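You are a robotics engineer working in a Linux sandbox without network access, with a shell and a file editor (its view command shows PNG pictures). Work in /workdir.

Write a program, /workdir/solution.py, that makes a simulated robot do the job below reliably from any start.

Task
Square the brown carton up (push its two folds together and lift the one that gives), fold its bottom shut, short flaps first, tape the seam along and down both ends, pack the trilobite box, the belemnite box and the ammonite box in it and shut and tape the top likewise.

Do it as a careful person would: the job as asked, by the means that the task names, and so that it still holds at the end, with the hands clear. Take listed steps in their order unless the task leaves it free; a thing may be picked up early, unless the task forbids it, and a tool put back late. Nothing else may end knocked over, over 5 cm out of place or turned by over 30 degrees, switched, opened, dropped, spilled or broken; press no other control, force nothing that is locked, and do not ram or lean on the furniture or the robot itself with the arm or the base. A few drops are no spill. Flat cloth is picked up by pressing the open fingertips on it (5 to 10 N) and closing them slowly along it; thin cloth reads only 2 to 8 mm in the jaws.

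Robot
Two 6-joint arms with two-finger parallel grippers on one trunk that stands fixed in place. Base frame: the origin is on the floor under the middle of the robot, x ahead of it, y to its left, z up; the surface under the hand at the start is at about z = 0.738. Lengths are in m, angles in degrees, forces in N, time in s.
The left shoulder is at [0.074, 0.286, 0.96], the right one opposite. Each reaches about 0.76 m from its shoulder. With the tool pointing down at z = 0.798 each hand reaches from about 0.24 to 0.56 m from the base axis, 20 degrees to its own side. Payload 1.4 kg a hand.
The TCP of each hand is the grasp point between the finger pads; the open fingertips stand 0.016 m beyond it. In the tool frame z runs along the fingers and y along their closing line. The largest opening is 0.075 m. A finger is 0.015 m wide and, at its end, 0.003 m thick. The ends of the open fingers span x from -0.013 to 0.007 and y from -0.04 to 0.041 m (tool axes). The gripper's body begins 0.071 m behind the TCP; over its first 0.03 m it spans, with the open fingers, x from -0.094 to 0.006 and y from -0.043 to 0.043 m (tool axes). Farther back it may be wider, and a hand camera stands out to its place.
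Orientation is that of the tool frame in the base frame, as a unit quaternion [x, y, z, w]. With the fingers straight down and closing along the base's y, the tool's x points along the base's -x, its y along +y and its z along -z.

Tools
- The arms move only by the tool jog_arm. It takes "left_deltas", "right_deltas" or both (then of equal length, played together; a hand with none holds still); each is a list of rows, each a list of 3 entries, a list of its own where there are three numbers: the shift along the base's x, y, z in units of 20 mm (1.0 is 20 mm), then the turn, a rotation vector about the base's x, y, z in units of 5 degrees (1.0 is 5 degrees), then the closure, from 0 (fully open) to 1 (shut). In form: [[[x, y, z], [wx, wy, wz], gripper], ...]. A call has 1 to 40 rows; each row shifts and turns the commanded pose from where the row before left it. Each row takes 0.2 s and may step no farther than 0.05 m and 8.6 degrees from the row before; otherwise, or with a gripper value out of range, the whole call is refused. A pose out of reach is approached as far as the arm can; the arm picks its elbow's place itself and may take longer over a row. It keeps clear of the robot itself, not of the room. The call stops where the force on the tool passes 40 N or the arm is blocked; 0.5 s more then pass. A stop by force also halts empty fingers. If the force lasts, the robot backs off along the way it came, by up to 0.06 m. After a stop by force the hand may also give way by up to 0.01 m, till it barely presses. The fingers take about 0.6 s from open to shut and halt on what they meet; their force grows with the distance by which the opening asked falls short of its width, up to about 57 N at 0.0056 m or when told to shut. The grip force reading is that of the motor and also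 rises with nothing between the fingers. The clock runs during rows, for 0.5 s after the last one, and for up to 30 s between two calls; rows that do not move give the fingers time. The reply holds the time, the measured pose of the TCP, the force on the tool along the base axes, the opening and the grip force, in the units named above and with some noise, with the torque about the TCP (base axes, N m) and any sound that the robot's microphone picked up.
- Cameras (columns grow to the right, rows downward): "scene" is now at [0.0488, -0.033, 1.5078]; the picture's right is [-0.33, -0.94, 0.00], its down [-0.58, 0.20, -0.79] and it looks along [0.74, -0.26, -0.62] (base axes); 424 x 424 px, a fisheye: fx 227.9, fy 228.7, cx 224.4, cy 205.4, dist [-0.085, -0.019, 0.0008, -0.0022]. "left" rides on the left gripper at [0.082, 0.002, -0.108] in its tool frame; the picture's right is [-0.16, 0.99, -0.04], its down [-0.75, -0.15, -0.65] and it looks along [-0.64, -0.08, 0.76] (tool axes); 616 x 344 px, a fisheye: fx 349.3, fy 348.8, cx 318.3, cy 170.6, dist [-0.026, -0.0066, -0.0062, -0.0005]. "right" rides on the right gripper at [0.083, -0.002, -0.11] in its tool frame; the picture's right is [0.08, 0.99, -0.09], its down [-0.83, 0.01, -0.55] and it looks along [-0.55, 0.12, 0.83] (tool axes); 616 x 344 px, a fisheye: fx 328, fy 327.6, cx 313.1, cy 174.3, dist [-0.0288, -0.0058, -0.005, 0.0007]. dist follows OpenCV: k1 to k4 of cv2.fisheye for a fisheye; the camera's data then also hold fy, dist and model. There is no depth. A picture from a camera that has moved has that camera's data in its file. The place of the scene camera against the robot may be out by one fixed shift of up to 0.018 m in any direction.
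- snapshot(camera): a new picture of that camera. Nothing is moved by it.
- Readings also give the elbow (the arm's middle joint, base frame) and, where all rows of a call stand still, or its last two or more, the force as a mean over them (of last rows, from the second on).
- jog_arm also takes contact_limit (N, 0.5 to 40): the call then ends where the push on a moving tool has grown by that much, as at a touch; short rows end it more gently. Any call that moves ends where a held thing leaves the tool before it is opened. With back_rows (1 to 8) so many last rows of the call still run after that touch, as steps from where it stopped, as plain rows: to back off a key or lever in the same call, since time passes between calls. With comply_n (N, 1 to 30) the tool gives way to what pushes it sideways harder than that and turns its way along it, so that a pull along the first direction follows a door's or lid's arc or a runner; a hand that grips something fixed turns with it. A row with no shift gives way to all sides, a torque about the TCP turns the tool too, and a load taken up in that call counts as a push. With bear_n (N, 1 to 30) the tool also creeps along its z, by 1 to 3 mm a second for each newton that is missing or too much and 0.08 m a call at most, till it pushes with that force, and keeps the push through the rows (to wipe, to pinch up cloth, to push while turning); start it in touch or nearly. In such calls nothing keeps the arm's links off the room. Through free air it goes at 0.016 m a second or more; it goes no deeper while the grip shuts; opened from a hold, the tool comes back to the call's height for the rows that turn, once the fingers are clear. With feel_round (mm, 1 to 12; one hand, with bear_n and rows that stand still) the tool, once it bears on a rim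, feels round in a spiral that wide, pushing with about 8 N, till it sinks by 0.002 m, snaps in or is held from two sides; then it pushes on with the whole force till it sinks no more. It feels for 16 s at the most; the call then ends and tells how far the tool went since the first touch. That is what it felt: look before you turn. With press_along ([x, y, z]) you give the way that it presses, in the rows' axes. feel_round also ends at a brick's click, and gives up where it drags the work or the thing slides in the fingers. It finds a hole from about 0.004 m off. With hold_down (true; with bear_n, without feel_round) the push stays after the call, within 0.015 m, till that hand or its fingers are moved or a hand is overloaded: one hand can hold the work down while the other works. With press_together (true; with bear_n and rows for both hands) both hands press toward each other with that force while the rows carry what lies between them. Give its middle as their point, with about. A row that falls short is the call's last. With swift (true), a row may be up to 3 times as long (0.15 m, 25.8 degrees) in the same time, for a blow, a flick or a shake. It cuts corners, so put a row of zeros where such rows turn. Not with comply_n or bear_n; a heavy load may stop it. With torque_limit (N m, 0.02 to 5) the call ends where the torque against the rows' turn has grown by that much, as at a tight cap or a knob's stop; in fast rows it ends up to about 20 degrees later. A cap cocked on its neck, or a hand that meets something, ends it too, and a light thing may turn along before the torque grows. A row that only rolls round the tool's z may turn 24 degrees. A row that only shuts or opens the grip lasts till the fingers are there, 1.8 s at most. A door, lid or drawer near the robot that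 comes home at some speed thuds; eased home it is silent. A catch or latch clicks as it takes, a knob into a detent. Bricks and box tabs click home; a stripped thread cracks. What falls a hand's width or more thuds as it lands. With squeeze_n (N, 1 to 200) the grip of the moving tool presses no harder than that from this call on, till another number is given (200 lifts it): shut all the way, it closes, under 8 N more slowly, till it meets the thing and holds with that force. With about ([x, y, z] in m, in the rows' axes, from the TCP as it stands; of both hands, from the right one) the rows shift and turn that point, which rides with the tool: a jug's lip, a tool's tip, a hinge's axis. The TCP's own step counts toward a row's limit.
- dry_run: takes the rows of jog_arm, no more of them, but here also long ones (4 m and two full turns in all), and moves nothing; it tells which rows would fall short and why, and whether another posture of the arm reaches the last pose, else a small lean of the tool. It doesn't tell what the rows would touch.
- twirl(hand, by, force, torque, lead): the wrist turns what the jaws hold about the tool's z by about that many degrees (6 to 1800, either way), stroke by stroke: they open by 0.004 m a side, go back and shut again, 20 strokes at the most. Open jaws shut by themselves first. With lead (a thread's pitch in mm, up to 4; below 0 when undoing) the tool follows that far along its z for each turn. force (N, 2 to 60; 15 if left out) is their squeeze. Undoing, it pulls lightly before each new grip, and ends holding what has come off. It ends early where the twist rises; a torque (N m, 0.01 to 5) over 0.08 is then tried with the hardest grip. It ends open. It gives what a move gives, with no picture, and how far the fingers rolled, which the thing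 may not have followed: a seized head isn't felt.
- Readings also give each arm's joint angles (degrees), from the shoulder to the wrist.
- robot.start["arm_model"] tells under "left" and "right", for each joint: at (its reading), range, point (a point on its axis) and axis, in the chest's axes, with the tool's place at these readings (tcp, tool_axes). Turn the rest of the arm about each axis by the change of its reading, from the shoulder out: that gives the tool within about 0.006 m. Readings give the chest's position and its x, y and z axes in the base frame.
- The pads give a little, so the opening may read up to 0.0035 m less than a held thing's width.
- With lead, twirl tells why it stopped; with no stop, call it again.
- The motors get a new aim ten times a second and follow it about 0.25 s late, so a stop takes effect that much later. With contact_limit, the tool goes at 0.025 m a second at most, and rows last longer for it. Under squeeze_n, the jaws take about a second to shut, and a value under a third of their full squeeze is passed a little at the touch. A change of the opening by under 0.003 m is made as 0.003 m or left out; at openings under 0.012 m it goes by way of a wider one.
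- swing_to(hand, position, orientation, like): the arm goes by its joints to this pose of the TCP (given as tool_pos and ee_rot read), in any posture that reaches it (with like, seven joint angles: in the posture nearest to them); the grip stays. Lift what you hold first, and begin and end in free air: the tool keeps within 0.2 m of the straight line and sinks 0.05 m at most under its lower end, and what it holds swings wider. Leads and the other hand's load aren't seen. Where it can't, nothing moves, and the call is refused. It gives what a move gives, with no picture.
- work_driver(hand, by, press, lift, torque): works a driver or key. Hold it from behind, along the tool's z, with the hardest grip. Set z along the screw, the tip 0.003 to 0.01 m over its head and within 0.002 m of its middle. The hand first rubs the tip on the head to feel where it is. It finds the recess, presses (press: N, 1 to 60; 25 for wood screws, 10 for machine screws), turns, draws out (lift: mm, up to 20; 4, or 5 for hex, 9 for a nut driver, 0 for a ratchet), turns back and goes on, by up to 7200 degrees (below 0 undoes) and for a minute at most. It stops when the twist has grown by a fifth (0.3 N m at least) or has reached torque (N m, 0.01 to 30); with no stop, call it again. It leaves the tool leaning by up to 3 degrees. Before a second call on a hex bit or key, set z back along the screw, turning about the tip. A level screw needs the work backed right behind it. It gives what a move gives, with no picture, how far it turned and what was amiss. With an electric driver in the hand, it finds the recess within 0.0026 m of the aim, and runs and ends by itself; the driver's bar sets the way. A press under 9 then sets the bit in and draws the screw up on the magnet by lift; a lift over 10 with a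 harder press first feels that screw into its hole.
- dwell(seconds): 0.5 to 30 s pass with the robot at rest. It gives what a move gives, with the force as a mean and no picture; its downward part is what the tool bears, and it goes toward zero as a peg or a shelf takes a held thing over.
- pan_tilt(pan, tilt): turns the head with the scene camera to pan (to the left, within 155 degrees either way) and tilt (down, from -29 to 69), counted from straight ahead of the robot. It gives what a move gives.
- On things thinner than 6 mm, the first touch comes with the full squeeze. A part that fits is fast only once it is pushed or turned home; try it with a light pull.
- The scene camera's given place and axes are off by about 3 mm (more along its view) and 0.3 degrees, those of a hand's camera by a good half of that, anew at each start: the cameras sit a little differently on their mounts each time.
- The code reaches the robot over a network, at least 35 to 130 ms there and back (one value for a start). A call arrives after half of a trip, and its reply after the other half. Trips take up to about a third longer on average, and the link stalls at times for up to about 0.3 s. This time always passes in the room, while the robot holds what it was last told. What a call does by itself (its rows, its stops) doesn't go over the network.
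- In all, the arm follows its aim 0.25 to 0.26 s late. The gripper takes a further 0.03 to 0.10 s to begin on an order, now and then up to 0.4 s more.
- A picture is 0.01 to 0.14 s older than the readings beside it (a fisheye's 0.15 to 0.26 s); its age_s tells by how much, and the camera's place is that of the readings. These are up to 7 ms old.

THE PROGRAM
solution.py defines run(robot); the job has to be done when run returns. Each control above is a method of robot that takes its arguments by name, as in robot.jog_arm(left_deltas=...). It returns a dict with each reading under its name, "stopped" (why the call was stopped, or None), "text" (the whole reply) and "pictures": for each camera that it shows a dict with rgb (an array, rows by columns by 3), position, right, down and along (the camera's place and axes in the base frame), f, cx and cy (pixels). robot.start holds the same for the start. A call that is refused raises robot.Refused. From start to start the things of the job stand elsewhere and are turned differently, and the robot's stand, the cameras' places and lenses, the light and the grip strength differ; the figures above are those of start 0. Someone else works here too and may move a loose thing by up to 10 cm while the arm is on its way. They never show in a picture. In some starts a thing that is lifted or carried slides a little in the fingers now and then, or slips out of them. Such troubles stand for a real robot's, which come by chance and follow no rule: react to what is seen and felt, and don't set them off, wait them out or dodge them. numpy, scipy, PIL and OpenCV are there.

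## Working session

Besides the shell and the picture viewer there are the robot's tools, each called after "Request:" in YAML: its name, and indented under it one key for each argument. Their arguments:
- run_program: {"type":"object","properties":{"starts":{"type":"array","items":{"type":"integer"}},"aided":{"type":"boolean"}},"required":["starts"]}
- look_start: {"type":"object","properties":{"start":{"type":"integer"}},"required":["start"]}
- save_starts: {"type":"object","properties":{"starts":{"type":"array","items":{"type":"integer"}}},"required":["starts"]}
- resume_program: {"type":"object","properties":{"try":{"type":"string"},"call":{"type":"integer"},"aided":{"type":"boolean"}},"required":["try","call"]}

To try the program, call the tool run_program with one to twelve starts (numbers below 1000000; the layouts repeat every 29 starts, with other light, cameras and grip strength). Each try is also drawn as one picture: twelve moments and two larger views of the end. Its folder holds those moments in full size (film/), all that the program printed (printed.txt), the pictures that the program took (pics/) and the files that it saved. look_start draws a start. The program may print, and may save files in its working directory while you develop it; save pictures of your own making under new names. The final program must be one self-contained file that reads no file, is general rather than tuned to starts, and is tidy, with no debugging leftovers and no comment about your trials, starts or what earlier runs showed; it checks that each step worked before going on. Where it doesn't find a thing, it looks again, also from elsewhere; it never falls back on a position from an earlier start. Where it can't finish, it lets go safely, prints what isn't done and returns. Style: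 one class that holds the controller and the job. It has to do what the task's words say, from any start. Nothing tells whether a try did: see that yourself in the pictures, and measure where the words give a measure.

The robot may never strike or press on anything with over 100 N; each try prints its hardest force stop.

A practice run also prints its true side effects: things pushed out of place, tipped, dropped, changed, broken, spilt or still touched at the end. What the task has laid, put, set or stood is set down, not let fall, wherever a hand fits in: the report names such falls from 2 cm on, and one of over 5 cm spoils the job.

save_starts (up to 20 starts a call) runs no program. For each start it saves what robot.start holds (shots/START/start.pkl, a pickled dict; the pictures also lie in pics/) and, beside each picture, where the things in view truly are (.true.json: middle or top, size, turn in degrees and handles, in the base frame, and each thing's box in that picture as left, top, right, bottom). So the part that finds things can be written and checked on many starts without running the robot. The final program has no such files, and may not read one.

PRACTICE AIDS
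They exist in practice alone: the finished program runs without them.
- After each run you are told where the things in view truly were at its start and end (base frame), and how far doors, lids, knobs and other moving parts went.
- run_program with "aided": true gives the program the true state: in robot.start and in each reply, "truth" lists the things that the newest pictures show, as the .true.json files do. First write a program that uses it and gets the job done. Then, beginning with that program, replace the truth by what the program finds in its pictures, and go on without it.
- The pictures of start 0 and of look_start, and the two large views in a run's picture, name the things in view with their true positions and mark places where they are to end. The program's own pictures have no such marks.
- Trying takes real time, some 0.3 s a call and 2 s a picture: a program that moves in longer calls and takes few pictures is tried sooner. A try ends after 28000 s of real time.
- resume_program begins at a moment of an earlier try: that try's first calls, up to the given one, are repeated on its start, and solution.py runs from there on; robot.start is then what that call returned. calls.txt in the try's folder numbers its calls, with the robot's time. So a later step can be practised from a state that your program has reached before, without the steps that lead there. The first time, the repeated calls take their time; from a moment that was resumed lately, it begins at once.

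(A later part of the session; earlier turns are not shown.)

```bash
cd /workdir && cp solution.py /tmp/final_161.py && python3 -c "import ast;ast.parse(open('solution.py').read())" && sed -n 2215,2345p solution.py
```

```text
            things, rim = self.room(end[None], outline, moved, "board")[0][0], half - np.abs((at(end, outline) - middle) @ turn)
            axes, ease = self.stance(hand, [p, p + way], rot("z", heading(p - shoulder(hand))) @ DOWN, touch=self.boxes)
            cost = lack(things, 0.02) + 3 * lack(rim[:, :2].min(), 0.006) + lack(ease, 0.3) / 10
            options.append((cost, moved, end, (hand, p, axes, way)))
        _, moved, end, stroke = min(options, key=lambda option: option[0])
        self.stroke(*stroke, 6)
        self.set_box(moved, end)

    def take_box(self, name, hand, hold, within):
        """Look at a box from close by and pick it up, if it is so near where it was thought; False if that didn't work."""
        (p, axes), self.closure[hand] = box_pose(hold, 0.065), 0.0
        backs = p - np.linspace(0.08, 0, 5)[:, None] * axes[:, 2] * [1, 1, 0]
        self.travel({hand: (least(backs, lack(self.ease(hand, backs, axes), 0.2)), axes)})
        place = self.spot_box(self.look(hand), name)
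        if place is None:
            raise Slip(f"the {name} box is gone")
        place[3] = hold[3] + wrap(place[3] - hold[3], 180)
        self.set_box(name, place)
        if apart(place - hold[:4]) > within:
            return False
        hold, self.closure[hand] = np.r_[place, hold[4:]], 1 - 0.066 / OPENING
        self.move(hand, box_pose(hold, 0.027))
        if self.miss(hand)[2] > 0.018:
            self.move(hand, box_pose(hold, 0.08))
            self.rest(hand)
            self.track()
            return False
        self.settle(hand, within=0.002, tries=2)
        self.move(hand, box_pose(hold), step=0.01)
        if place[2] > self.table + 0.06:
            self.topple(name, hand)
            return False
        balls = np.c_[at(place, grid([-0.024, 0.024], [-0.009, 0.009], [-0.018])), [0.018] * 4]
        if not self.pick_up(hand, name, (0.03, 0.058), BOX_WEIGHT, balls[:, :3].mean(0), balls, 25):
            self.part(name)
            return False
        self.nudge(hand, BOX_LIFT * Z, step=0.015)
        return True

    def stow(self, name):
        """Set the box in the right hand down in the carton; the near flap passes between the hand and its camera."""
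        tried = False
        for aside, to_floor in ((0, True), (0, True), (0.008, True), (-0.008, True), (0, False), (0, False)):
            axes = frame(self.carton)[1]
            inward = axes @ [0.007, -0.5 * self.slots[0][0], 0]
            p, own = self.slot()
            self.travel({"right": (p + inward + 0.185 * Z, own)})
            moved = self.track()
            if tried and moved > 0.04:
                break
            if moved > 0.015:
                continue
            (p, own), tried = self.slot(), True
            way = [(p + aside * axes[:, 1] + share * inward + height * Z, own)
                   for share, height in ((1, 0.175), (0.5, 0.11), (0, 0.04))]
            self.move("right", way[0])
            self.settle("right", within=0.003, tries=2)
            self.move("right", *way[1:], step=0.015)
            short = self.pose("right", TIP)[0][2] - way[2][0][2]
            if short < 0.012:
                self.settle("right", within=0.003, tries=2)
                if self.lower(0.022) and self.lower(0.018) or not to_floor:
                    self.let_go("right", self.width("right") + 0.007)
                    self.move("right", (self.aimed("right", TIP)[0] - 0.025 * own[:, 2], own), *way[1::-1], step=0.02)
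                    return
            self.move("right", *way[1::-1], step=0.02)
            if short > 0.05:
                break
        raise Trouble(f"the {name} box doesn't go into the carton")

    def lower(self, by):
        """Lower the right hand; False if it is held up."""
        self.nudge("right", -by * Z, -Z, step=0.008)
        return self.miss("right")[2] < 0.012

    def look_inside(self, name):
        """Look into the carton with the right hand's camera, from several angles: how far along it a box lies, or None."""
        self.track()
        floor, self.closure["right"] = grid(np.arange(-0.055, 0.066, 0.002), np.arange(-0.096, 0.097, 0.002), [0.045]), 0.0
        for along, pitch in ((-0.035, 14), (-0.05, 24), (-0.01, 10)):
            p = at(self.carton, 0, along, UPRIGHT + FLAP + 0.04)
            self.travel({"right": (p, self.stance("right", [p], squeeze_axes(1, self.carton[3] + 90, pitch, 0))[0])})
            view = self.look("right")
            image = np.dstack([np.log(cv2.GaussianBlur(view["rgb"], (0, 0), 1.5) + 2), view["clear"]])
            inside, walls = (sample(image, project(view, at(self.carton, spots)))
                             for spots in (floor, border(0.066, 0.096, 0.06, 15)))
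            card = np.median(walls[walls[:, 3] > walls[:, 3].max() - 0.01], 0)
            painted = ((inside - card)[:, :3] @ SHADED[name] > 1) & (inside[:, 3] > 0.99)
            if painted.mean() > 0.018:
                return floor[painted, 1].mean()
        return None

    def pack(self, name):
        """Set a box down in the carton, by way of the table if need be, and see that it is there."""
        self.set_upright()
        self.shove(self.spot, 0.035)
        for attempt in range(14):
            ease, hand, hold, relay = self.plan_box(name)
            for aside in (0.05, 0.09):
                if ease < 0:
                    self.shove(self.choose_spot(hold, np.linalg.norm(self.spot[:2] - hold[:2]) + aside))
                    ease, hand, hold, relay = self.plan_box(name)
            self.rest(MATE[hand])
            with suppress(Slip):
                if not self.take_box(name, hand, hold, 0.02 + 0.004 * attempt):
                    continue
                if relay is not None:
                    self.put_down(hand, *box_pose(relay), TIP, BOX_LIFT)
                    self.set_box(name, relay[:4])
                    continue
                self.stow(name)
            if hand == "left":
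                self.rest(hand)
            along = self.look_inside(name)
            if along is not None:
                self.slots.remove(min(self.slots, key=lambda slot: abs(slot[0] - along)))
                del self.boxes[name]
                return
            self.find_box(name)
        raise Trouble(f"the {name} box can't be packed")

    # ------------------------------------------------------------------ the job

    def steps(self):
        def shutting(side):
            return [(f"folding the {side}", self.fold_flaps), (f"taping the {side} from one end", self.tape_first_end),
                    (f"taping the {side} from the other end", partial(self.tape_end, 90))]

        return [("finding the things", self.survey), ("making room", self.make_room), ("squaring the carton up", self.square_up),
                ("turning its bottom up", self.upend), *shutting("bottom"),
                ("tipping the carton over", partial(self.tip, AWAY)), ("standing it upright", self.set_upright),
```

Request:
run_program:
  starts: [500184,500185,500186,500187,500188,500189,500196,500204,500205,500207,500221,500191]

```text
start 500184: the program ran to its end; ended at 1041 s after 568 calls; force stops 0; side effects: none; picture: runs/161_start500184/film.png
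truly, at the start (base frame, m): brown carton middle [0.41, -0.29, 0.751], turned -88.0 degrees; trilobite box middle [0.61, -0.058, 0.775], turned -110.0 degrees; brown carton inside top [0.371, -0.291, 0.823], turned -88.0 degrees; belemnite box middle [0.546, 0.08, 0.775], turned 1.0 degrees; ammonite box middle [0.577, 0.014, 0.775], turned -153.0 degrees; brown carton left bottom flap middle [0.332, -0.263, 0.757], turned to 0.0 degrees (shut 90.0, open 0.0); brown carton front bottom flap middle [0.329, -0.293, 0.751], turned to 0.0 degrees (shut 90.0, open 0.0); brown carton left wall middle [0.409, -0.26, 0.757], turned to 2.0 degrees (shut 90.0, open 0.0); brown carton left top flap middle [0.487, -0.257, 0.757], turned to 0.0 degrees (shut 90.0, open 0.0); brown carton back bottom flap middle [0.334, -0.433, 0.76], turned to 0.0 degrees (shut 90.0, open 0.0); brown carton front top flap middle [0.492, -0.287, 0.751], turned to 0.0 degrees (shut 90.0, open 0.0); brown carton back wall middle [0.415, -0.43, 0.76], turned to 178.0 degrees (shut 90.0, open 0.0); brown carton back top flap middle [0.497, -0.427, 0.76], turned to 0.0 degrees (shut 90.0, open 0.0); loan board middle [0.577, 0.014, 0.756], turned 28.0 degrees; red tape gun middle [0.441, -0.618, 0.778], turned 3.0 degrees
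truly, at the end (base frame, m): brown carton middle [0.526, -0.186, 0.797], turned -82.0 degrees; belemnite box middle [0.482, -0.264, 0.773], turned -172.0 degrees; ammonite box middle [0.47, -0.201, 0.77], turned 8.0 degrees; brown carton right top flap middle [0.464, -0.264, 0.838], turned to 90.0 degrees (shut 90.0, open 0.0); brown carton right wall middle [0.469, -0.299, 0.797], turned to 88.2 degrees (shut 90.0, open 0.0); brown carton back top flap middle [0.42, -0.205, 0.842], turned to 90.3 degrees (shut 90.0, open 0.0); red tape gun middle [0.441, -0.619, 0.778], turned 3.0 degrees; brown carton back wall middle [0.385, -0.21, 0.797], turned to 91.8 degrees (shut 90.0, open 0.0); brown carton right bottom flap middle [0.464, -0.264, 0.755], turned to 89.7 degrees (shut 90.0, open 0.0); brown carton front top flap middle [0.491, -0.191, 0.842], turned to 90.3 degrees (shut 90.0, open 0.0); brown carton back bottom flap middle [0.42, -0.205, 0.751], turned to 90.0 degrees (shut 90.0, open 0.0); brown carton left top flap middle [0.447, -0.133, 0.838], turned to 90.0 degrees (shut 90.0, open 0.0); brown carton left wall middle [0.441, -0.098, 0.797], turned to 88.2 degrees (shut 90.0, open 0.0)
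truly, parts that move: brown carton left bottom flap turns from 90 (shut) to 0 (open) degrees: 0 at the start, 0 to 111 on the way, 89.7 at the end; brown carton front bottom flap turns from 90 (shut) to 0 (open) degrees: 0 at the start, -0.5 to 90.4 on the way, 90 at the end; brown carton left wall turns from 90 (shut) to 0 (open) degrees: 2 at the start, 2 to 135 on the way, 88.2 at the end; brown carton left top flap turns from 90 (shut) to 0 (open) degrees: 0 at the start, 0 to 109.2 on the way, 90 at the end; brown carton back bottom flap turns from 90 (shut) to 0 (open) degrees: 0 at the start, -9 to 90.4 on the way, 90 at the end; brown carton front top flap turns from 90 (shut) to 0 (open) degrees: 0 at the start, -2.8 to 90.4 on the way, 90.3 at the end; brown carton back wall turns from 90 (shut) to 0 (open) degrees: 178 at the start, 45 to 178 on the way, 91.8 at the end; brown carton back top flap turns from 90 (shut) to 0 (open) degrees: 0 at the start, -1.7 to 90.4 on the way, 90.3 at the end

start 500185: the program ran to its end; ended at 1374 s after 691 calls; force stops 0; side effects: none; picture: runs/161_start500185/film.png
truly, at the start (base frame, m): brown carton middle [0.497, -0.268, 0.749], turned -67.0 degrees; trilobite box middle [0.589, -0.002, 0.773], turned 7.0 degrees; brown carton inside top [0.461, -0.283, 0.821], turned -67.0 degrees; belemnite box middle [0.587, -0.079, 0.773], turned -4.0 degrees; ammonite box middle [0.586, 0.095, 0.773], turned 169.0 degrees; brown carton left bottom flap middle [0.414, -0.27, 0.756], turned to 0.0 degrees (shut 90.0, open 0.0); brown carton front bottom flap middle [0.423, -0.3, 0.749], turned to 0.0 degrees (shut 90.0, open 0.0); brown carton left wall middle [0.486, -0.24, 0.756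], turned to 2.0 degrees (shut 90.0, open 0.0); brown carton back bottom flap middle [0.477, -0.428, 0.758], turned to 0.0 degrees (shut 90.0, open 0.0); brown carton left top flap middle [0.557, -0.21, 0.756], turned to 0.0 degrees (shut 90.0, open 0.0); brown carton front top flap middle [0.572, -0.236, 0.749], turned to 0.0 degrees (shut 90.0, open 0.0); brown carton back wall middle [0.552, -0.396, 0.758], turned to 178.0 degrees (shut 90.0, open 0.0); brown carton back top flap middle [0.627, -0.364, 0.758], turned to 0.0 degrees (shut 90.0, open 0.0)
truly, at the end (base frame, m): brown carton middle [0.528, -0.234, 0.795], turned -82.0 degrees; ammonite box middle [0.478, -0.247, 0.768], turned 8.0 degrees; brown carton right top flap middle [0.465, -0.313, 0.837], turned to 90.0 degrees (shut 90.0, open 0.0); brown carton back top flap middle [0.422, -0.256, 0.841], turned to 90.3 degrees (shut 90.0, open 0.0); brown carton back wall middle [0.387, -0.261, 0.795], turned to 92.8 degrees (shut 90.0, open 0.0); brown carton right wall middle [0.471, -0.348, 0.795], turned to 87.2 degrees (shut 90.0, open 0.0); brown carton right bottom flap middle [0.465, -0.313, 0.753], turned to 89.7 degrees (shut 90.0, open 0.0); brown carton front top flap middle [0.493, -0.239, 0.841], turned to 90.3 degrees (shut 90.0, open 0.0); brown carton back bottom flap middle [0.422, -0.256, 0.749], turned to 90.0 degrees (shut 90.0, open 0.0); brown carton left top flap middle [0.45, -0.182, 0.837], turned to 90.0 degrees (shut 90.0, open 0.0); red tape gun middle [0.493, -0.647, 0.777], turned -11.0 degrees; brown carton left wall middle [0.443, -0.146, 0.795], turned to 87.2 degrees (shut 90.0, open 0.0)
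truly, parts that move: brown carton left bottom flap turns from 90 (shut) to 0 (open) degrees: 0 at the start, 0 to 114 on the way, 89.7 at the end; brown carton front bottom flap turns from 90 (shut) to 0 (open) degrees: 0 at the start, -1.2 to 90.4 on the way, 90 at the end; brown carton left wall turns from 90 (shut) to 0 (open) degrees: 2 at the start, 2 to 135 on the way, 87.2 at the end; brown carton back bottom flap turns from 90 (shut) to 0 (open) degrees: 0 at the start, -9.9 to 90.4 on the way, 90 at the end; brown carton left top flap turns from 90 (shut) to 0 (open) degrees: 0 at the start, 0 to 110.4 on the way, 90 at the end; brown carton front top flap turns from 90 (shut) to 0 (open) degrees: 0 at the start, -2.3 to 90.3 on the way, 90.3 at the end; brown carton back wall turns from 90 (shut) to 0 (open) degrees: 178 at the start, 45 to 178 on the way, 92.8 at the end; brown carton back top flap turns from 90 (shut) to 0 (open) degrees: 0 at the start, -0.1 to 90.4 on the way, 90.3 at the end

start 500186: the program ran to its end; ended at 1352 s after 716 calls; force stops 0; side effects: none; picture: runs/161_start500186/film.png
truly, at the start (base frame, m): brown carton middle [0.433, -0.101, 0.736], turned -107.0 degrees; trilobite box middle [0.517, 0.255, 0.761], turned -25.0 degrees; brown carton inside top [0.395, -0.089, 0.807], turned -107.0 degrees; belemnite box middle [0.493, 0.19, 0.761], turned 155.0 degrees; ammonite box middle [0.427, 0.114, 0.761], turned -37.0 degrees; brown carton front bottom flap middle [0.355, -0.077, 0.736], turned to 0.0 degrees (shut 90.0, open 0.0); brown carton left bottom flap middle [0.368, -0.05, 0.742], turned to 0.0 degrees (shut 90.0, open 0.0); brown carton back bottom flap middle [0.315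, -0.211, 0.745], turned to 0.0 degrees (shut 90.0, open 0.0); brown carton left wall middle [0.442, -0.072, 0.742], turned to 2.0 degrees (shut 90.0, open 0.0); loan board middle [0.479, 0.193, 0.74], turned -29.0 degrees; brown carton back wall middle [0.393, -0.235, 0.745], turned to 178.0 degrees (shut 90.0, open 0.0); brown carton left top flap middle [0.516, -0.094, 0.742], turned to 0.0 degrees (shut 90.0, open 0.0); brown carton front top flap middle [0.511, -0.124, 0.736], turned to 0.0 degrees (shut 90.0, open 0.0); brown carton back top flap middle [0.471, -0.258, 0.745], turned to 0.0 degrees (shut 90.0, open 0.0)
truly, at the end (base frame, m): brown carton middle [0.529, -0.186, 0.781], turned -82.0 degrees; ammonite box middle [0.482, -0.197, 0.756], turned -171.0 degrees; red tape gun middle [0.393, -0.519, 0.763], turned 0.0 degrees; brown carton right top flap middle [0.466, -0.262, 0.823], turned to 90.0 degrees (shut 90.0, open 0.0); brown carton right wall middle [0.472, -0.298, 0.781], turned to 88.8 degrees (shut 90.0, open 0.0); brown carton back top flap middle [0.423, -0.203, 0.827], turned to 90.3 degrees (shut 90.0, open 0.0); brown carton back wall middle [0.387, -0.208, 0.781], turned to 91.2 degrees (shut 90.0, open 0.0); brown carton front top flap middle [0.494, -0.191, 0.827], turned to 90.3 degrees (shut 90.0, open 0.0); brown carton left top flap middle [0.45, -0.131, 0.823], turned to 90.0 degrees (shut 90.0, open 0.0); loan board middle [0.479, 0.193, 0.74], turned -29.0 degrees; brown carton front bottom flap middle [0.494, -0.191, 0.736], turned to 90.0 degrees (shut 90.0, open 0.0)
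truly, parts that move: brown carton front bottom flap turns from 90 (shut) to 0 (open) degrees: 0 at the start, -0.5 to 90.4 on the way, 90 at the end; brown carton left bottom flap turns from 90 (shut) to 0 (open) degrees: 0 at the start, 0 to 113.5 on the way, 89.7 at the end; brown carton back bottom flap turns from 90 (shut) to 0 (open) degrees: 0 at the start, -3.5 to 90.4 on the way, 90 at the end; brown carton left wall turns from 90 (shut) to 0 (open) degrees: 2 at the start, 2 to 135 on the way, 88.8 at the end; brown carton back wall turns from 90 (shut) to 0 (open) degrees: 178 at the start, 45 to 178 on the way, 91.2 at the end; brown carton left top flap turns from 90 (shut) to 0 (open) degrees: 0 at the start, 0 to 111.7 on the way, 90 at the end; brown carton front top flap turns from 90 (shut) to 0 (open) degrees: 0 at the start, -2.5 to 90.4 on the way, 90.3 at the end; brown carton back top flap turns from 90 (shut) to 0 (open) degrees: 0 at the start, -7.5 to 90.4 on the way, 90.3 at the end

start 500187: the program ran to its end; ended at 1256 s after 643 calls; force stops 0; side effects: none; picture: runs/161_start500187/film.png
truly, at the start (base frame, m): brown carton middle [0.377, -0.115, 0.732], turned -84.0 degrees; trilobite box middle [0.298, 0.067, 0.756], turned 34.0 degrees; brown carton inside top [0.338, -0.12, 0.803], turned -84.0 degrees; belemnite box middle [0.371, 0.117, 0.756], turned -65.0 degrees; ammonite box middle [0.439, 0.177, 0.756], turned 133.0 degrees; loan board middle [0.357, 0.121, 0.736], turned 123.0 degrees; brown carton left bottom flap middle [0.297, -0.094, 0.738], turned to 0.0 degrees (shut 90.0, open 0.0); brown carton front bottom flap middle [0.296, -0.124, 0.732], turned to 0.0 degrees (shut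 90.0, open 0.0); brown carton left wall middle [0.374, -0.085, 0.738], turned to 2.0 degrees (shut 90.0, open 0.0); brown carton back bottom flap middle [0.311, -0.263, 0.741], turned to 0.0 degrees (shut 90.0, open 0.0); brown carton left top flap middle [0.451, -0.077, 0.738], turned to 0.0 degrees (shut 90.0, open 0.0); brown carton back wall middle [0.392, -0.255, 0.741], turned to 178.0 degrees (shut 90.0, open 0.0); brown carton front top flap middle [0.458, -0.107, 0.732], turned to 0.0 degrees (shut 90.0, open 0.0); brown carton back top flap middle [0.473, -0.246, 0.741], turned to 0.0 degrees (shut 90.0, open 0.0)
truly, at the end (base frame, m): brown carton middle [0.535, -0.182, 0.777], turned -83.0 degrees; ammonite box middle [0.484, -0.193, 0.754], turned 6.0 degrees; brown carton right top flap middle [0.471, -0.259, 0.819], turned to 90.0 degrees (shut 90.0, open 0.0); red tape gun middle [0.466, -0.497, 0.759], turned -14.0 degrees; brown carton right wall middle [0.476, -0.294, 0.777], turned to 88.6 degrees (shut 90.0, open 0.0); brown carton back top flap middle [0.428, -0.199, 0.823], turned to 90.3 degrees (shut 90.0, open 0.0); brown carton back wall middle [0.393, -0.203, 0.777], turned to 91.4 degrees (shut 90.0, open 0.0); brown carton front top flap middle [0.5, -0.187, 0.823], turned to 90.3 degrees (shut 90.0, open 0.0); brown carton left top flap middle [0.457, -0.127, 0.819], turned to 90.0 degrees (shut 90.0, open 0.0); loan board middle [0.357, 0.121, 0.736], turned 123.0 degrees
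truly, parts that move: brown carton left bottom flap turns from 90 (shut) to 0 (open) degrees: 0 at the start, 0 to 113 on the way, 89.7 at the end; brown carton front bottom flap turns from 90 (shut) to 0 (open) degrees: 0 at the start, 0 to 90.4 on the way, 90 at the end; brown carton left wall turns from 90 (shut) to 0 (open) degrees: 2 at the start, 2 to 135 on the way, 88.6 at the end; brown carton back bottom flap turns from 90 (shut) to 0 (open) degrees: 0 at the start, -4.3 to 90.4 on the way, 90 at the end; brown carton left top flap turns from 90 (shut) to 0 (open) degrees: 0 at the start, 0 to 112.6 on the way, 90 at the end; brown carton back wall turns from 90 (shut) to 0 (open) degrees: 178 at the start, 45 to 178 on the way, 91.4 at the end; brown carton front top flap turns from 90 (shut) to 0 (open) degrees: 0 at the start, -3.1 to 90.4 on the way, 90.3 at the end; brown carton back top flap turns from 90 (shut) to 0 (open) degrees: 0 at the start, -7.2 to 90.4 on the way, 90.3 at the end

start 500188: the program ran to its end; ended at 1052 s after 575 calls; force stops 0; side effects: none; picture: runs/161_start500188/film.png
truly, at the start (base frame, m): brown carton middle [0.38, -0.15, 0.74], turned -74.0 degrees; trilobite box middle [0.382, 0.031, 0.766], turned 11.0 degrees; brown carton inside top [0.342, -0.161, 0.811], turned -74.0 degrees; belemnite box middle [0.353, 0.096, 0.766], turned -2.0 degrees; ammonite box middle [0.329, 0.193, 0.766], turned 33.0 degrees; brown carton left wall middle [0.371, -0.121, 0.746], turned to 2.0 degrees (shut 90.0, open 0.0); loan board middle [0.357, 0.112, 0.744], turned -158.0 degrees; brown carton left bottom flap middle [0.297, -0.142, 0.746], turned to 0.0 degrees (shut 90.0, open 0.0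); brown carton front bottom flap middle [0.302, -0.172, 0.74], turned to 0.0 degrees (shut 90.0, open 0.0); brown carton back wall middle [0.419, -0.284, 0.749], turned to 178.0 degrees (shut 90.0, open 0.0); brown carton left top flap middle [0.446, -0.099, 0.746], turned to 0.0 degrees (shut 90.0, open 0.0); brown carton back bottom flap middle [0.341, -0.307, 0.749], turned to 0.0 degrees (shut 90.0, open 0.0); brown carton front top flap middle [0.458, -0.127, 0.74], turned to 0.0 degrees (shut 90.0, open 0.0); brown carton back top flap middle [0.497, -0.261, 0.749], turned to 0.0 degrees (shut 90.0, open 0.0); carton leaflet middle [0.711, -0.285, 0.871], turned -84.0 degrees; red tape gun middle [0.364, -0.517, 0.767], turned -9.0 degrees
truly, at the end (base frame, m): brown carton middle [0.529, -0.189, 0.785], turned -86.0 degrees; ammonite box middle [0.476, -0.199, 0.761], turned 6.0 degrees; red tape gun middle [0.36, -0.518, 0.767], turned -10.0 degrees; brown carton right top flap middle [0.461, -0.263, 0.827], turned to 89.9 degrees (shut 90.0, open 0.0); brown carton right wall middle [0.465, -0.299, 0.785], turned to 87.2 degrees (shut 90.0, open 0.0); brown carton back top flap middle [0.422, -0.203, 0.831], turned to 90.3 degrees (shut 90.0, open 0.0); brown carton back wall middle [0.386, -0.206, 0.785], turned to 92.8 degrees (shut 90.0, open 0.0); brown carton right bottom flap middle [0.461, -0.263, 0.743], turned to 89.7 degrees (shut 90.0, open 0.0); brown carton front top flap middle [0.494, -0.191, 0.831], turned to 90.2 degrees (shut 90.0, open 0.0); brown carton back bottom flap middle [0.422, -0.203, 0.74], turned to 90.0 degrees (shut 90.0, open 0.0); brown carton left top flap middle [0.455, -0.131, 0.827], turned to 89.9 degrees (shut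 90.0, open 0.0); loan board middle [0.357, 0.112, 0.744], turned -158.0 degrees
truly, parts that move: brown carton left wall turns from 90 (shut) to 0 (open) degrees: 2 at the start, 2 to 135 on the way, 87.2 at the end; brown carton left bottom flap turns from 90 (shut) to 0 (open) degrees: 0 at the start, 0 to 112.3 on the way, 89.7 at the end; brown carton front bottom flap turns from 90 (shut) to 0 (open) degrees: 0 at the start, -0.5 to 90.4 on the way, 90 at the end; brown carton back wall turns from 90 (shut) to 0 (open) degrees: 178 at the start, 45 to 178 on the way, 92.8 at the end; brown carton left top flap turns from 90 (shut) to 0 (open) degrees: 0 at the start, 0 to 111.5 on the way, 89.9 at the end; brown carton back bottom flap turns from 90 (shut) to 0 (open) degrees: 0 at the start, -2.4 to 90.4 on the way, 90 at the end; brown carton front top flap turns from 90 (shut) to 0 (open) degrees: 0 at the start, -3 to 90.4 on the way, 90.2 at the end; brown carton back top flap turns from 90 (shut) to 0 (open) degrees: 0 at the start, -12.9 to 90.4 on the way, 90.3 at the end

start 500189: the program ran to its end; ended at 1092 s after 589 calls; force stops 0; side effects: none; picture: runs/161_start500189/film.png
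truly, at the start (base frame, m): trilobite box middle [0.536, 0.016, 0.755], turned -36.0 degrees; brown carton inside top [0.452, -0.162, 0.804], turned -105.0 degrees; belemnite box middle [0.363, 0.049, 0.755], turned 148.0 degrees; ammonite box middle [0.458, 0.051, 0.755], turned 79.0 degrees; brown carton front bottom flap middle [0.412, -0.151, 0.733], turned to 0.0 degrees (shut 90.0, open 0.0); brown carton back bottom flap middle [0.375, -0.286, 0.741], turned to 0.0 degrees (shut 90.0, open 0.0); brown carton left bottom flap middle [0.423, -0.123, 0.739], turned to 0.0 degrees (shut 90.0, open 0.0); brown carton back wall middle [0.453, -0.307, 0.741], turned to 178.0 degrees (shut 90.0, open 0.0); brown carton left wall middle [0.498, -0.143, 0.739], turned to 2.0 degrees (shut 90.0, open 0.0); loan board middle [0.451, 0.044, 0.736], turned -109.0 degrees; brown carton left top flap middle [0.573, -0.163, 0.739], turned to 0.0 degrees (shut 90.0, open 0.0); brown carton front top flap middle [0.569, -0.193, 0.733], turned to 0.0 degrees (shut 90.0, open 0.0); brown carton back top flap middle [0.532, -0.329, 0.741], turned to 0.0 degrees (shut 90.0, open 0.0)
truly, at the end (base frame, m): brown carton middle [0.533, -0.189, 0.778], turned -86.0 degrees; ammonite box middle [0.476, -0.201, 0.751], turned 4.0 degrees; brown carton right top flap middle [0.466, -0.264, 0.82], turned to 90.0 degrees (shut 90.0, open 0.0); brown carton right wall middle [0.47, -0.299, 0.778], turned to 87.4 degrees (shut 90.0, open 0.0); brown carton back top flap middle [0.426, -0.204, 0.824], turned to 90.3 degrees (shut 90.0, open 0.0); brown carton back wall middle [0.391, -0.206, 0.778], turned to 92.6 degrees (shut 90.0, open 0.0); red tape gun middle [0.481, -0.608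, 0.76], turned 8.0 degrees; brown carton front top flap middle [0.498, -0.192, 0.824], turned to 90.3 degrees (shut 90.0, open 0.0); brown carton left top flap middle [0.458, -0.132, 0.82], turned to 90.0 degrees (shut 90.0, open 0.0)
truly, parts that move: brown carton front bottom flap turns from 90 (shut) to 0 (open) degrees: 0 at the start, 0 to 90.4 on the way, 90 at the end; brown carton back bottom flap turns from 90 (shut) to 0 (open) degrees: 0 at the start, -6.4 to 90.4 on the way, 90 at the end; brown carton left bottom flap turns from 90 (shut) to 0 (open) degrees: 0 at the start, 0 to 110.2 on the way, 89.7 at the end; brown carton back wall turns from 90 (shut) to 0 (open) degrees: 178 at the start, 45 to 178 on the way, 92.6 at the end; brown carton left wall turns from 90 (shut) to 0 (open) degrees: 2 at the start, 2 to 135 on the way, 87.4 at the end; brown carton left top flap turns from 90 (shut) to 0 (open) degrees: 0 at the start, 0 to 114.4 on the way, 90 at the end; brown carton front top flap turns from 90 (shut) to 0 (open) degrees: 0 at the start, -2.4 to 90.4 on the way, 90.3 at the end; brown carton back top flap turns from 90 (shut) to 0 (open) degrees: 0 at the start, -9.4 to 90.4 on the way, 90.3 at the end

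start 500196: the program ran to its end; ended at 1548 s after 795 calls; force stops 0; side effects: none; picture: runs/161_start500196/film.png
truly, at the start (base frame, m): brown carton middle [0.479, -0.183, 0.732], turned -72.0 degrees; trilobite box middle [0.557, 0.085, 0.755], turned -36.0 degrees; brown carton inside top [0.442, -0.195, 0.804], turned -72.0 degrees; belemnite box middle [0.585, 0.156, 0.755], turned 132.0 degrees; ammonite box middle [0.5, 0.021, 0.755], turned -113.0 degrees; brown carton left bottom flap middle [0.396, -0.178, 0.739], turned to 0.0 degrees (shut 90.0, open 0.0); brown carton front bottom flap middle [0.402, -0.208, 0.732], turned to 0.0 degrees (shut 90.0, open 0.0); brown carton left wall middle [0.47, -0.154, 0.739], turned to 2.0 degrees (shut 90.0, open 0.0); brown carton back bottom flap middle [0.445, -0.341, 0.741], turned to 0.0 degrees (shut 90.0, open 0.0); brown carton left top flap middle [0.544, -0.131, 0.739], turned to 0.0 degrees (shut 90.0, open 0.0); loan board middle [0.55, 0.093, 0.736], turned -25.0 degrees; brown carton front top flap middle [0.557, -0.158, 0.732], turned to 0.0 degrees (shut 90.0, open 0.0); brown carton back wall middle [0.522, -0.316, 0.741], turned to 178.0 degrees (shut 90.0, open 0.0); brown carton back top flap middle [0.6, -0.291, 0.741], turned to 0.0 degrees (shut 90.0, open 0.0)
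truly, at the end (base frame, m): brown carton middle [0.573, -0.205, 0.778], turned -91.0 degrees; trilobite box middle [0.514, -0.151, 0.755], turned 2.0 degrees; ammonite box middle [0.518, -0.21, 0.751], turned 0.0 degrees; brown carton right top flap middle [0.499, -0.273, 0.82], turned to 90.0 degrees (shut 90.0, open 0.0); brown carton right wall middle [0.5, -0.309, 0.778], turned to 87.2 degrees (shut 90.0, open 0.0); brown carton back top flap middle [0.465, -0.21, 0.823], turned to 90.3 degrees (shut 90.0, open 0.0); brown carton back wall middle [0.429, -0.21, 0.778], turned to 92.8 degrees (shut 90.0, open 0.0); brown carton right bottom flap middle [0.499, -0.273, 0.736], turned to 89.7 degrees (shut 90.0, open 0.0); brown carton front top flap middle [0.537, -0.204, 0.823], turned to 90.3 degrees (shut 90.0, open 0.0); brown carton back bottom flap middle [0.465, -0.21, 0.732], turned to 90.0 degrees (shut 90.0, open 0.0); red tape gun middle [0.568, -0.56, 0.759], turned 14.0 degrees; brown carton left top flap middle [0.503, -0.141, 0.82], turned to 90.0 degrees (shut 90.0, open 0.0)
truly, parts that move: brown carton left bottom flap turns from 90 (shut) to 0 (open) degrees: 0 at the start, 0 to 108.8 on the way, 89.7 at the end; brown carton front bottom flap turns from 90 (shut) to 0 (open) degrees: 0 at the start, -1.5 to 90.4 on the way, 90 at the end; brown carton left wall turns from 90 (shut) to 0 (open) degrees: 2 at the start, 2 to 135 on the way, 87.2 at the end; brown carton back bottom flap turns from 90 (shut) to 0 (open) degrees: 0 at the start, -11.6 to 90.4 on the way, 90 at the end; brown carton left top flap turns from 90 (shut) to 0 (open) degrees: 0 at the start, 0 to 110.5 on the way, 90 at the end; brown carton front top flap turns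 from 90 (shut) to 0 (open) degrees: 0 at the start, -4.1 to 90.4 on the way, 90.3 at the end; brown carton back wall turns from 90 (shut) to 0 (open) degrees: 178 at the start, 45 to 178 on the way, 92.8 at the end; brown carton back top flap turns from 90 (shut) to 0 (open) degrees: 0 at the start, -10.4 to 90.4 on the way, 90.3 at the end

start 500204: the program ran to its end; ended at 1255 s after 692 calls; force stops 0; side effects: none; picture: runs/161_start500204/film.png
truly, at the start (base frame, m): brown carton middle [0.499, -0.235, 0.747], turned -108.0 degrees; trilobite box middle [0.531, -0.029, 0.773], turned 16.0 degrees; brown carton inside top [0.461, -0.223, 0.819], turned -108.0 degrees; belemnite box middle [0.628, -0.05, 0.773], turned 108.0 degrees; ammonite box middle [0.451, -0.056, 0.773], turned -70.0 degrees; brown carton back bottom flap middle [0.378, -0.344, 0.756], turned to 0.0 degrees (shut 90.0, open 0.0); brown carton right bottom flap middle [0.373, -0.374, 0.75], turned to -0.0 degrees (shut 90.0, open 0.0); brown carton back wall middle [0.456, -0.369, 0.756], turned to 178.0 degrees (shut 90.0, open 0.0); brown carton front bottom flap middle [0.421, -0.211, 0.747], turned to 0.0 degrees (shut 90.0, open 0.0); brown carton left bottom flap middle [0.434, -0.183, 0.754], turned to 0.0 degrees (shut 90.0, open 0.0); brown carton left wall middle [0.508, -0.207, 0.754], turned to 2.0 degrees (shut 90.0, open 0.0); brown carton back top flap middle [0.533, -0.393, 0.756], turned to 0.0 degrees (shut 90.0, open 0.0); brown carton front top flap middle [0.576, -0.26, 0.747], turned to 0.0 degrees (shut 90.0, open 0.0); brown carton left top flap middle [0.581, -0.23, 0.754], turned to 0.0 degrees (shut 90.0, open 0.0);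 loan board middle [0.537, -0.045, 0.752], turned 91.0 degrees; red tape gun middle [0.471, -0.661, 0.774], turned -5.0 degrees
truly, at the end (base frame, m): brown carton middle [0.528, -0.254, 0.793], turned -81.0 degrees; belemnite box middle [0.497, -0.322, 0.772], turned 9.0 degrees; ammonite box middle [0.474, -0.263, 0.768], turned -171.0 degrees; brown carton right top flap middle [0.467, -0.332, 0.835], turned to 90.0 degrees (shut 90.0, open 0.0); brown carton back top flap middle [0.422, -0.274, 0.838], turned to 90.3 degrees (shut 90.0, open 0.0); brown carton back wall middle [0.387, -0.279, 0.793], turned to 91.7 degrees (shut 90.0, open 0.0); brown carton right wall middle [0.473, -0.367, 0.793], turned to 88.3 degrees (shut 90.0, open 0.0); brown carton front top flap middle [0.493, -0.259, 0.838], turned to 90.3 degrees (shut 90.0, open 0.0); brown carton back bottom flap middle [0.422, -0.274, 0.747], turned to 90.0 degrees (shut 90.0, open 0.0); brown carton left top flap middle [0.448, -0.201, 0.835], turned to 90.0 degrees (shut 90.0, open 0.0); red tape gun middle [0.476, -0.663, 0.774], turned -5.0 degrees; brown carton left wall middle [0.442, -0.166, 0.793], turned to 88.3 degrees (shut 90.0, open 0.0)
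truly, parts that move: brown carton back bottom flap turns from 90 (shut) to 0 (open) degrees: 0 at the start, -10.8 to 90.4 on the way, 90 at the end; brown carton right bottom flap turns from 90 (shut) to 0 (open) degrees: -0 at the start, -0.1 to 119.6 on the way, 89.7 at the end; brown carton back wall turns from 90 (shut) to 0 (open) degrees: 178 at the start, 45 to 178 on the way, 91.7 at the end; brown carton front bottom flap turns from 90 (shut) to 0 (open) degrees: 0 at the start, -0.1 to 90.4 on the way, 90 at the end; brown carton left bottom flap turns from 90 (shut) to 0 (open) degrees: 0 at the start, -0.4 to 113 on the way, 89.7 at the end; brown carton left wall turns from 90 (shut) to 0 (open) degrees: 2 at the start, 2 to 135 on the way, 88.3 at the end; brown carton back top flap turns from 90 (shut) to 0 (open) degrees: 0 at the start, -3.8 to 90.4 on the way, 90.3 at the end; brown carton front top flap turns from 90 (shut) to 0 (open) degrees: 0 at the start, -1.8 to 90.4 on the way, 90.3 at the end

start 500205: the program ran to its end; ended at 1111 s after 587 calls; force stops 0; side effects: none; picture: runs/161_start500205/film.png
truly, at the start (base frame, m): brown carton middle [0.389, -0.067, 0.736], turned -70.0 degrees; trilobite box middle [0.534, 0.29, 0.761], turned -26.0 degrees; brown carton inside top [0.352, -0.081, 0.808], turned -70.0 degrees; belemnite box middle [0.507, 0.12, 0.761], turned 46.0 degrees; ammonite box middle [0.51, 0.222, 0.761], turned -8.0 degrees; brown carton left bottom flap middle [0.306, -0.065, 0.743], turned to 0.0 degrees (shut 90.0, open 0.0); brown carton front bottom flap middle [0.312, -0.095, 0.736], turned to 0.0 degrees (shut 90.0, open 0.0); brown carton left wall middle [0.379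, -0.039, 0.743], turned to 2.0 degrees (shut 90.0, open 0.0); brown carton back bottom flap middle [0.36, -0.226, 0.745], turned to 0.0 degrees (shut 90.0, open 0.0); brown carton back wall middle [0.437, -0.199, 0.745], turned to 178.0 degrees (shut 90.0, open 0.0); brown carton left top flap middle [0.451, -0.012, 0.743], turned to 0.0 degrees (shut 90.0, open 0.0); brown carton front top flap middle [0.465, -0.039, 0.736], turned to 0.0 degrees (shut 90.0, open 0.0); brown carton back top flap middle [0.513, -0.171, 0.745], turned to 0.0 degrees (shut 90.0, open 0.0); red tape gun middle [0.478, -0.421, 0.763], turned -2.0 degrees; loan board middle [0.517, 0.202, 0.74], turned -11.0 degrees; carton leaflet middle [0.731, -0.059, 0.867], turned -87.0 degrees
truly, at the end (base frame, m): brown carton middle [0.534, -0.191, 0.782], turned -87.0 degrees; ammonite box middle [0.484, -0.198, 0.757], turned -178.0 degrees; brown carton right top flap middle [0.465, -0.262, 0.824], turned to 90.0 degrees (shut 90.0, open 0.0); brown carton right wall middle [0.468, -0.298, 0.782], turned to 88.7 degrees (shut 90.0, open 0.0); red tape gun middle [0.482, -0.42, 0.763], turned -1.0 degrees; brown carton back top flap middle [0.427, -0.2, 0.827], turned to 90.3 degrees (shut 90.0, open 0.0); brown carton back wall middle [0.391, -0.201, 0.782], turned to 91.3 degrees (shut 90.0, open 0.0); brown carton right bottom flap middle [0.465, -0.262, 0.74], turned to 89.7 degrees (shut 90.0, open 0.0); brown carton front top flap middle [0.499, -0.193, 0.827], turned to 90.3 degrees (shut 90.0, open 0.0); brown carton back bottom flap middle [0.427, -0.2, 0.736], turned to 90.0 degrees (shut 90.0, open 0.0); brown carton left top flap middle [0.46, -0.13, 0.824], turned to 90.0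 degrees (shut 90.0, open 0.0); loan board middle [0.516, 0.202, 0.74], turned -11.0 degrees; brown carton front bottom flap middle [0.499, -0.193, 0.736], turned to 90.0 degrees (shut 90.0, open 0.0)
truly, parts that move: brown carton left bottom flap turns from 90 (shut) to 0 (open) degrees: 0 at the start, 0 to 111.7 on the way, 89.7 at the end; brown carton front bottom flap turns from 90 (shut) to 0 (open) degrees: 0 at the start, -0.9 to 90.4 on the way, 90 at the end; brown carton left wall turns from 90 (shut) to 0 (open) degrees: 2 at the start, 2 to 135 on the way, 88.7 at the end; brown carton back bottom flap turns from 90 (shut) to 0 (open) degrees: 0 at the start, -3.5 to 90.4 on the way, 90 at the end; brown carton back wall turns from 90 (shut) to 0 (open) degrees: 178 at the start, 45 to 178 on the way, 91.3 at the end; brown carton left top flap turns from 90 (shut) to 0 (open) degrees: 0 at the start, 0 to 113.7 on the way, 90 at the end; brown carton front top flap turns from 90 (shut) to 0 (open) degrees: 0 at the start, -2.6 to 90.4 on the way, 90.3 at the end; brown carton back top flap turns from 90 (shut) to 0 (open) degrees: 0 at the start, -3.6 to 90.4 on the way, 90.3 at the end

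start 500207: the program ran to its end; ended at 1048 s after 565 calls; force stops 0; side effects: none; picture: runs/161_start500207/film.png
truly, at the start (base frame, m): brown carton middle [0.465, -0.236, 0.74], turned -115.0 degrees; trilobite box middle [0.422, -0.025, 0.763], turned 166.0 degrees; brown carton inside top [0.429, -0.219, 0.812], turned -115.0 degrees; belemnite box middle [0.59, -0.066, 0.763], turned -103.0 degrees; ammonite box middle [0.508, -0.037, 0.763], turned -103.0 degrees; brown carton back bottom flap middle [0.333, -0.329, 0.749], turned to 0.0 degrees (shut 90.0, open 0.0); brown carton right bottom flap middle [0.324, -0.358, 0.743], turned to -0.0 degrees (shut 90.0, open 0.0); brown carton front bottom flap middle [0.391, -0.202, 0.74], turned to 0.0 degrees (shut 90.0, open 0.0); brown carton back wall middle [0.407, -0.363, 0.749], turned to 178.0 degrees (shut 90.0, open 0.0); brown carton left bottom flap middle [0.407, -0.176, 0.747], turned to 0.0 degrees (shut 90.0, open 0.0); brown carton left wall middle [0.478, -0.208, 0.747], turned to 2.0 degrees (shut 90.0, open 0.0); brown carton back top flap middle [0.481, -0.397, 0.749], turned to 0.0 degrees (shut 90.0, open 0.0); brown carton front top flap middle [0.539, -0.269, 0.74], turned to 0.0 degrees (shut 90.0, open 0.0); brown carton left top flap middle [0.548, -0.24, 0.747], turned to 0.0 degrees (shut 90.0, open 0.0); loan board middle [0.501, -0.047, 0.745], turned 75.0 degrees
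truly, at the end (base frame, m): brown carton middle [0.519, -0.248, 0.786], turned -87.0 degrees; ammonite box middle [0.462, -0.257, 0.759], turned -176.0 degrees; brown carton right top flap middle [0.449, -0.322, 0.828], turned to 90.0 degrees (shut 90.0, open 0.0); brown carton back top flap middle [0.411, -0.261, 0.831], turned to 90.3 degrees (shut 90.0, open 0.0); brown carton right wall middle [0.453, -0.357, 0.786], turned to 87.3 degrees (shut 90.0, open 0.0); brown carton back wall middle [0.376, -0.262, 0.786], turned to 92.7 degrees (shut 90.0, open 0.0); brown carton front top flap middle [0.483, -0.25, 0.831], turned to 90.3 degrees (shut 90.0, open 0.0); brown carton left top flap middle [0.445, -0.189, 0.828], turned to 90.0 degrees (shut 90.0, open 0.0); red tape gun middle [0.446, -0.662, 0.768], turned -4.0 degrees; brown carton left wall middle [0.442, -0.154, 0.786], turned to 87.3 degrees (shut 90.0, open 0.0)
truly, parts that move: brown carton back bottom flap turns from 90 (shut) to 0 (open) degrees: 0 at the start, -7.1 to 90.4 on the way, 90 at the end; brown carton right bottom flap turns from 90 (shut) to 0 (open) degrees: -0 at the start, -0 to 115 on the way, 89.7 at the end; brown carton front bottom flap turns from 90 (shut) to 0 (open) degrees: 0 at the start, 0 to 90.4 on the way, 90 at the end; brown carton back wall turns from 90 (shut) to 0 (open) degrees: 178 at the start, 45 to 178 on the way, 92.7 at the end; brown carton left bottom flap turns from 90 (shut) to 0 (open) degrees: 0 at the start, 0 to 109.6 on the way, 89.7 at the end; brown carton left wall turns from 90 (shut) to 0 (open) degrees: 2 at the start, 2 to 135 on the way, 87.3 at the end; brown carton back top flap turns from 90 (shut) to 0 (open) degrees: 0 at the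 start, -6.5 to 90.4 on the way, 90.3 at the end; brown carton front top flap turns from 90 (shut) to 0 (open) degrees: 0 at the start, -3 to 90.4 on the way, 90.3 at the end

start 500221: the program ran to its end; ended at 1189 s after 607 calls; force stops 0; side effects: none; picture: runs/161_start500221/film.png
truly, at the start (base frame, m): brown carton middle [0.427, -0.273, 0.74], turned -99.0 degrees; trilobite box middle [0.584, 0.052, 0.765], turned -33.0 degrees; brown carton inside top [0.387, -0.267, 0.811], turned -99.0 degrees; belemnite box middle [0.483, -0.1, 0.765], turned -117.0 degrees; ammonite box middle [0.539, -0.035, 0.765], turned 148.0 degrees; brown carton left bottom flap middle [0.355, -0.231, 0.746], turned to 0.0 degrees (shut 90.0, open 0.0); brown carton front bottom flap middle [0.346, -0.26, 0.74], turned to 0.0 degrees (shut 90.0, open 0.0); brown carton left wall middle [0.431, -0.243, 0.746], turned to 2.0 degrees (shut 90.0, open 0.0); brown carton back bottom flap middle [0.325, -0.399, 0.748], turned to 0.0 degrees (shut 90.0, open 0.0); brown carton back wall middle [0.405, -0.411, 0.748], turned to 178.0 degrees (shut 90.0, open 0.0); brown carton left top flap middle [0.508, -0.255, 0.746], turned to 0.0 degrees (shut 90.0, open 0.0); brown carton front top flap middle [0.507, -0.285, 0.74], turned to 0.0 degrees (shut 90.0, open 0.0); brown carton back top flap middle [0.486, -0.423, 0.748], turned to 0.0 degrees (shut 90.0, open 0.0); loan board middle [0.533, -0.029, 0.744], turned 153.0 degrees; red tape gun middle [0.444, -0.634, 0.767], turned -2.0 degrees
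truly, at the end (base frame, m): brown carton middle [0.491, -0.266, 0.785], turned -81.0 degrees; ammonite box middle [0.437, -0.28, 0.76], turned 9.0 degrees; brown carton right top flap middle [0.429, -0.345, 0.827], turned to 90.0 degrees (shut 90.0, open 0.0); brown carton back top flap middle [0.385, -0.287, 0.831], turned to 90.3 degrees (shut 90.0, open 0.0); brown carton back wall middle [0.35, -0.292, 0.785], turned to 92.0 degrees (shut 90.0, open 0.0); brown carton right wall middle [0.436, -0.38, 0.785], turned to 88.0 degrees (shut 90.0, open 0.0); brown carton front top flap middle [0.456, -0.271, 0.831], turned to 90.3 degrees (shut 90.0, open 0.0); brown carton right bottom flap middle [0.429, -0.345, 0.743], turned to 89.7 degrees (shut 90.0, open 0.0); brown carton left top flap middle [0.411, -0.214, 0.827], turned to 90.0 degrees (shut 90.0, open 0.0); brown carton back bottom flap middle [0.385, -0.287, 0.74], turned to 90.0 degrees (shut 90.0, open 0.0); red tape gun middle [0.444, -0.633, 0.767], turned 0.0 degrees; brown carton front bottom flap middle [0.456, -0.271, 0.74], turned to 90.0 degrees (shut 90.0, open 0.0); brown carton left wall middle [0.405, -0.179, 0.785], turned to 88.0 degrees (shut 90.0, open 0.0)
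truly, parts that move: brown carton left bottom flap turns from 90 (shut) to 0 (open) degrees: 0 at the start, 0 to 110 on the way, 89.7 at the end; brown carton front bottom flap turns from 90 (shut) to 0 (open) degrees: 0 at the start, -1.5 to 90.4 on the way, 90 at the end; brown carton left wall turns from 90 (shut) to 0 (open) degrees: 2 at the start, 2 to 135 on the way, 88 at the end; brown carton back bottom flap turns from 90 (shut) to 0 (open) degrees: 0 at the start, -11.7 to 90.4 on the way, 90 at the end; brown carton back wall turns from 90 (shut) to 0 (open) degrees: 178 at the start, 45 to 178 on the way, 92 at the end; brown carton left top flap turns from 90 (shut) to 0 (open) degrees: 0 at the start, 0 to 108 on the way, 90 at the end; brown carton front top flap turns from 90 (shut) to 0 (open) degrees: 0 at the start, -1.9 to 90.4 on the way, 90.3 at the end; brown carton back top flap turns from 90 (shut) to 0 (open) degrees: 0 at the start, -4.7 to 90.4 on the way, 90.3 at the end

start 500191: the program ran to its end; ended at 1032 s after 558 calls; force stops 0; side effects: none; picture: runs/161_start500191/film.png
truly, at the start (base frame, m): brown carton middle [0.383, -0.05, 0.739], turned -50.0 degrees; trilobite box middle [0.386, 0.209, 0.762], turned -123.0 degrees; brown carton inside top [0.353, -0.075, 0.811], turned -50.0 degrees; belemnite box middle [0.456, 0.185, 0.762], turned -121.0 degrees; ammonite box middle [0.313, 0.25, 0.762], turned -118.0 degrees; brown carton left bottom flap middle [0.305, -0.077, 0.746], turned to 0.0 degrees (shut 90.0, open 0.0); brown carton front bottom flap middle [0.321, -0.102, 0.739], turned to 0.0 degrees (shut 90.0, open 0.0); brown carton left wall middle [0.364, -0.027, 0.746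], turned to 2.0 degrees (shut 90.0, open 0.0); loan board middle [0.39, 0.222, 0.743], turned -119.0 degrees; brown carton left top flap middle [0.422, 0.024, 0.746], turned to 0.0 degrees (shut 90.0, open 0.0); brown carton front top flap middle [0.445, 0.003, 0.739], turned to 0.0 degrees (shut 90.0, open 0.0); brown carton back bottom flap middle [0.412, -0.209, 0.748], turned to 0.0 degrees (shut 90.0, open 0.0); brown carton back wall middle [0.474, -0.156, 0.748], turned to 178.0 degrees (shut 90.0, open 0.0); brown carton back top flap middle [0.536, -0.103, 0.748], turned to 0.0 degrees (shut 90.0, open 0.0)
truly, at the end (base frame, m): brown carton middle [0.533, -0.185, 0.785], turned -85.0 degrees; ammonite box middle [0.479, -0.194, 0.76], turned -175.0 degrees; red tape gun middle [0.423, -0.475, 0.767], turned 9.0 degrees; brown carton right top flap middle [0.465, -0.26, 0.827], turned to 90.0 degrees (shut 90.0, open 0.0); brown carton right wall middle [0.469, -0.295, 0.785], turned to 87.3 degrees (shut 90.0, open 0.0); brown carton back top flap middle [0.426, -0.2, 0.831], turned to 90.3 degrees (shut 90.0, open 0.0); brown carton back wall middle [0.39, -0.203, 0.785], turned to 92.7 degrees (shut 90.0, open 0.0); loan board middle [0.391, 0.222, 0.743], turned -119.0 degrees; brown carton front top flap middle [0.497, -0.188, 0.831], turned to 90.3 degrees (shut 90.0, open 0.0); brown carton left top flap middle [0.458, -0.128, 0.827], turned to 90.0 degrees (shut 90.0, open 0.0); polishing cloth middle [0.5, -0.713, 0.765], its own corners [[0.485, -0.698, 0.739], [0.519, -0.806, 0.746], [0.525, -0.654, 0.79], [0.525, -0.596, 0.739]], 19% lying open
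truly, parts that move: brown carton left bottom flap turns from 90 (shut) to 0 (open) degrees: 0 at the start, 0 to 113.6 on the way, 89.7 at the end; brown carton front bottom flap turns from 90 (shut) to 0 (open) degrees: 0 at the start, 0 to 90.4 on the way, 90 at the end; brown carton left wall turns from 90 (shut) to 0 (open) degrees: 2 at the start, 2 to 135 on the way, 87.3 at the end; brown carton left top flap turns from 90 (shut) to 0 (open) degrees: 0 at the start, 0 to 114.1 on the way, 90 at the end; brown carton front top flap turns from 90 (shut) to 0 (open) degrees: 0 at the start, -2.6 to 90.3 on the way, 90.3 at the end; brown carton back bottom flap turns from 90 (shut) to 0 (open) degrees: 0 at the start, -7.9 to 90.4 on the way, 90 at the end; brown carton back wall turns from 90 (shut) to 0 (open) degrees: 178 at the start, 45 to 178 on the way, 92.7 at the end; brown carton back top flap turns from 90 (shut) to 0 (open) degrees: 0 at the start, -8.5 to 90.4 on the way, 90.3 at the end
```

```bash
cd /workdir && for d in runs/161_*; do echo "$d: $(cat $d/printed.txt | head -3) swings: $(grep -c swing_to $d/calls.txt)"; done; python3 dev/strips.py 161; cat dev/strips.py | head -40
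```

```text
runs/161_start500184:  swings: 5
runs/161_start500185:  swings: 4
runs/161_start500186:  swings: 6
runs/161_start500187:  swings: 0
runs/161_start500188:  swings: 4
runs/161_start500189:  swings: 0
runs/161_start500191:  swings: 0
runs/161_start500196:  swings: 4
runs/161_start500204:  swings: 0
runs/161_start500205:  swings: 2
runs/161_start500207:  swings: 0
runs/161_start500221:  swings: 2
[5, 4, 9, 6, 5, 6, 6, 7, 7, 5, 6, 6]
"""strips.py RUN: the right hand's looks at the strips, and the last frame"""
import sys,glob,cv2,json,os,numpy as np
rows=[]
for D in sorted(glob.glob(f'/workdir/runs/{sys.argv[1]}_*')):
    I=[]
    for f in sorted(glob.glob(D+'/pics/*_right.json')):
        n=int(os.path.basename(f).split('_')[0]); j=json.load(open(f))
        if n>100 and j['along'][1]>0.65:
            im=cv2.resize(cv2.imread(f[:-4]+'png')[:250,110:510],(200,125),interpolation=cv2.INTER_AREA)
            cv2.putText(im,str(n),(2,12),0,.4,(0,255,255),1); I.append(im)
    im=cv2.imread(sorted(glob.glob(D+'/film/*.png'))[-1]); h,w=im.shape[:2]
    im=cv2.resize(im[int(.28*h):int(.72*h),int(.28*w):int(.72*w)],(200,125),interpolation=cv2.INTER_AREA)
    cv2.putText(im,D[-6:],(2,12),0,.4,(0,255,255),1); rows.append([im]+I)
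k=max(map(len,rows)); print([len(r)-1 for r in rows])
cv2.imwrite('/tmp/a.png',np.vstack([np.hstack(r+[0*r[0]]*(k-len(r))) for r in rows]))
```

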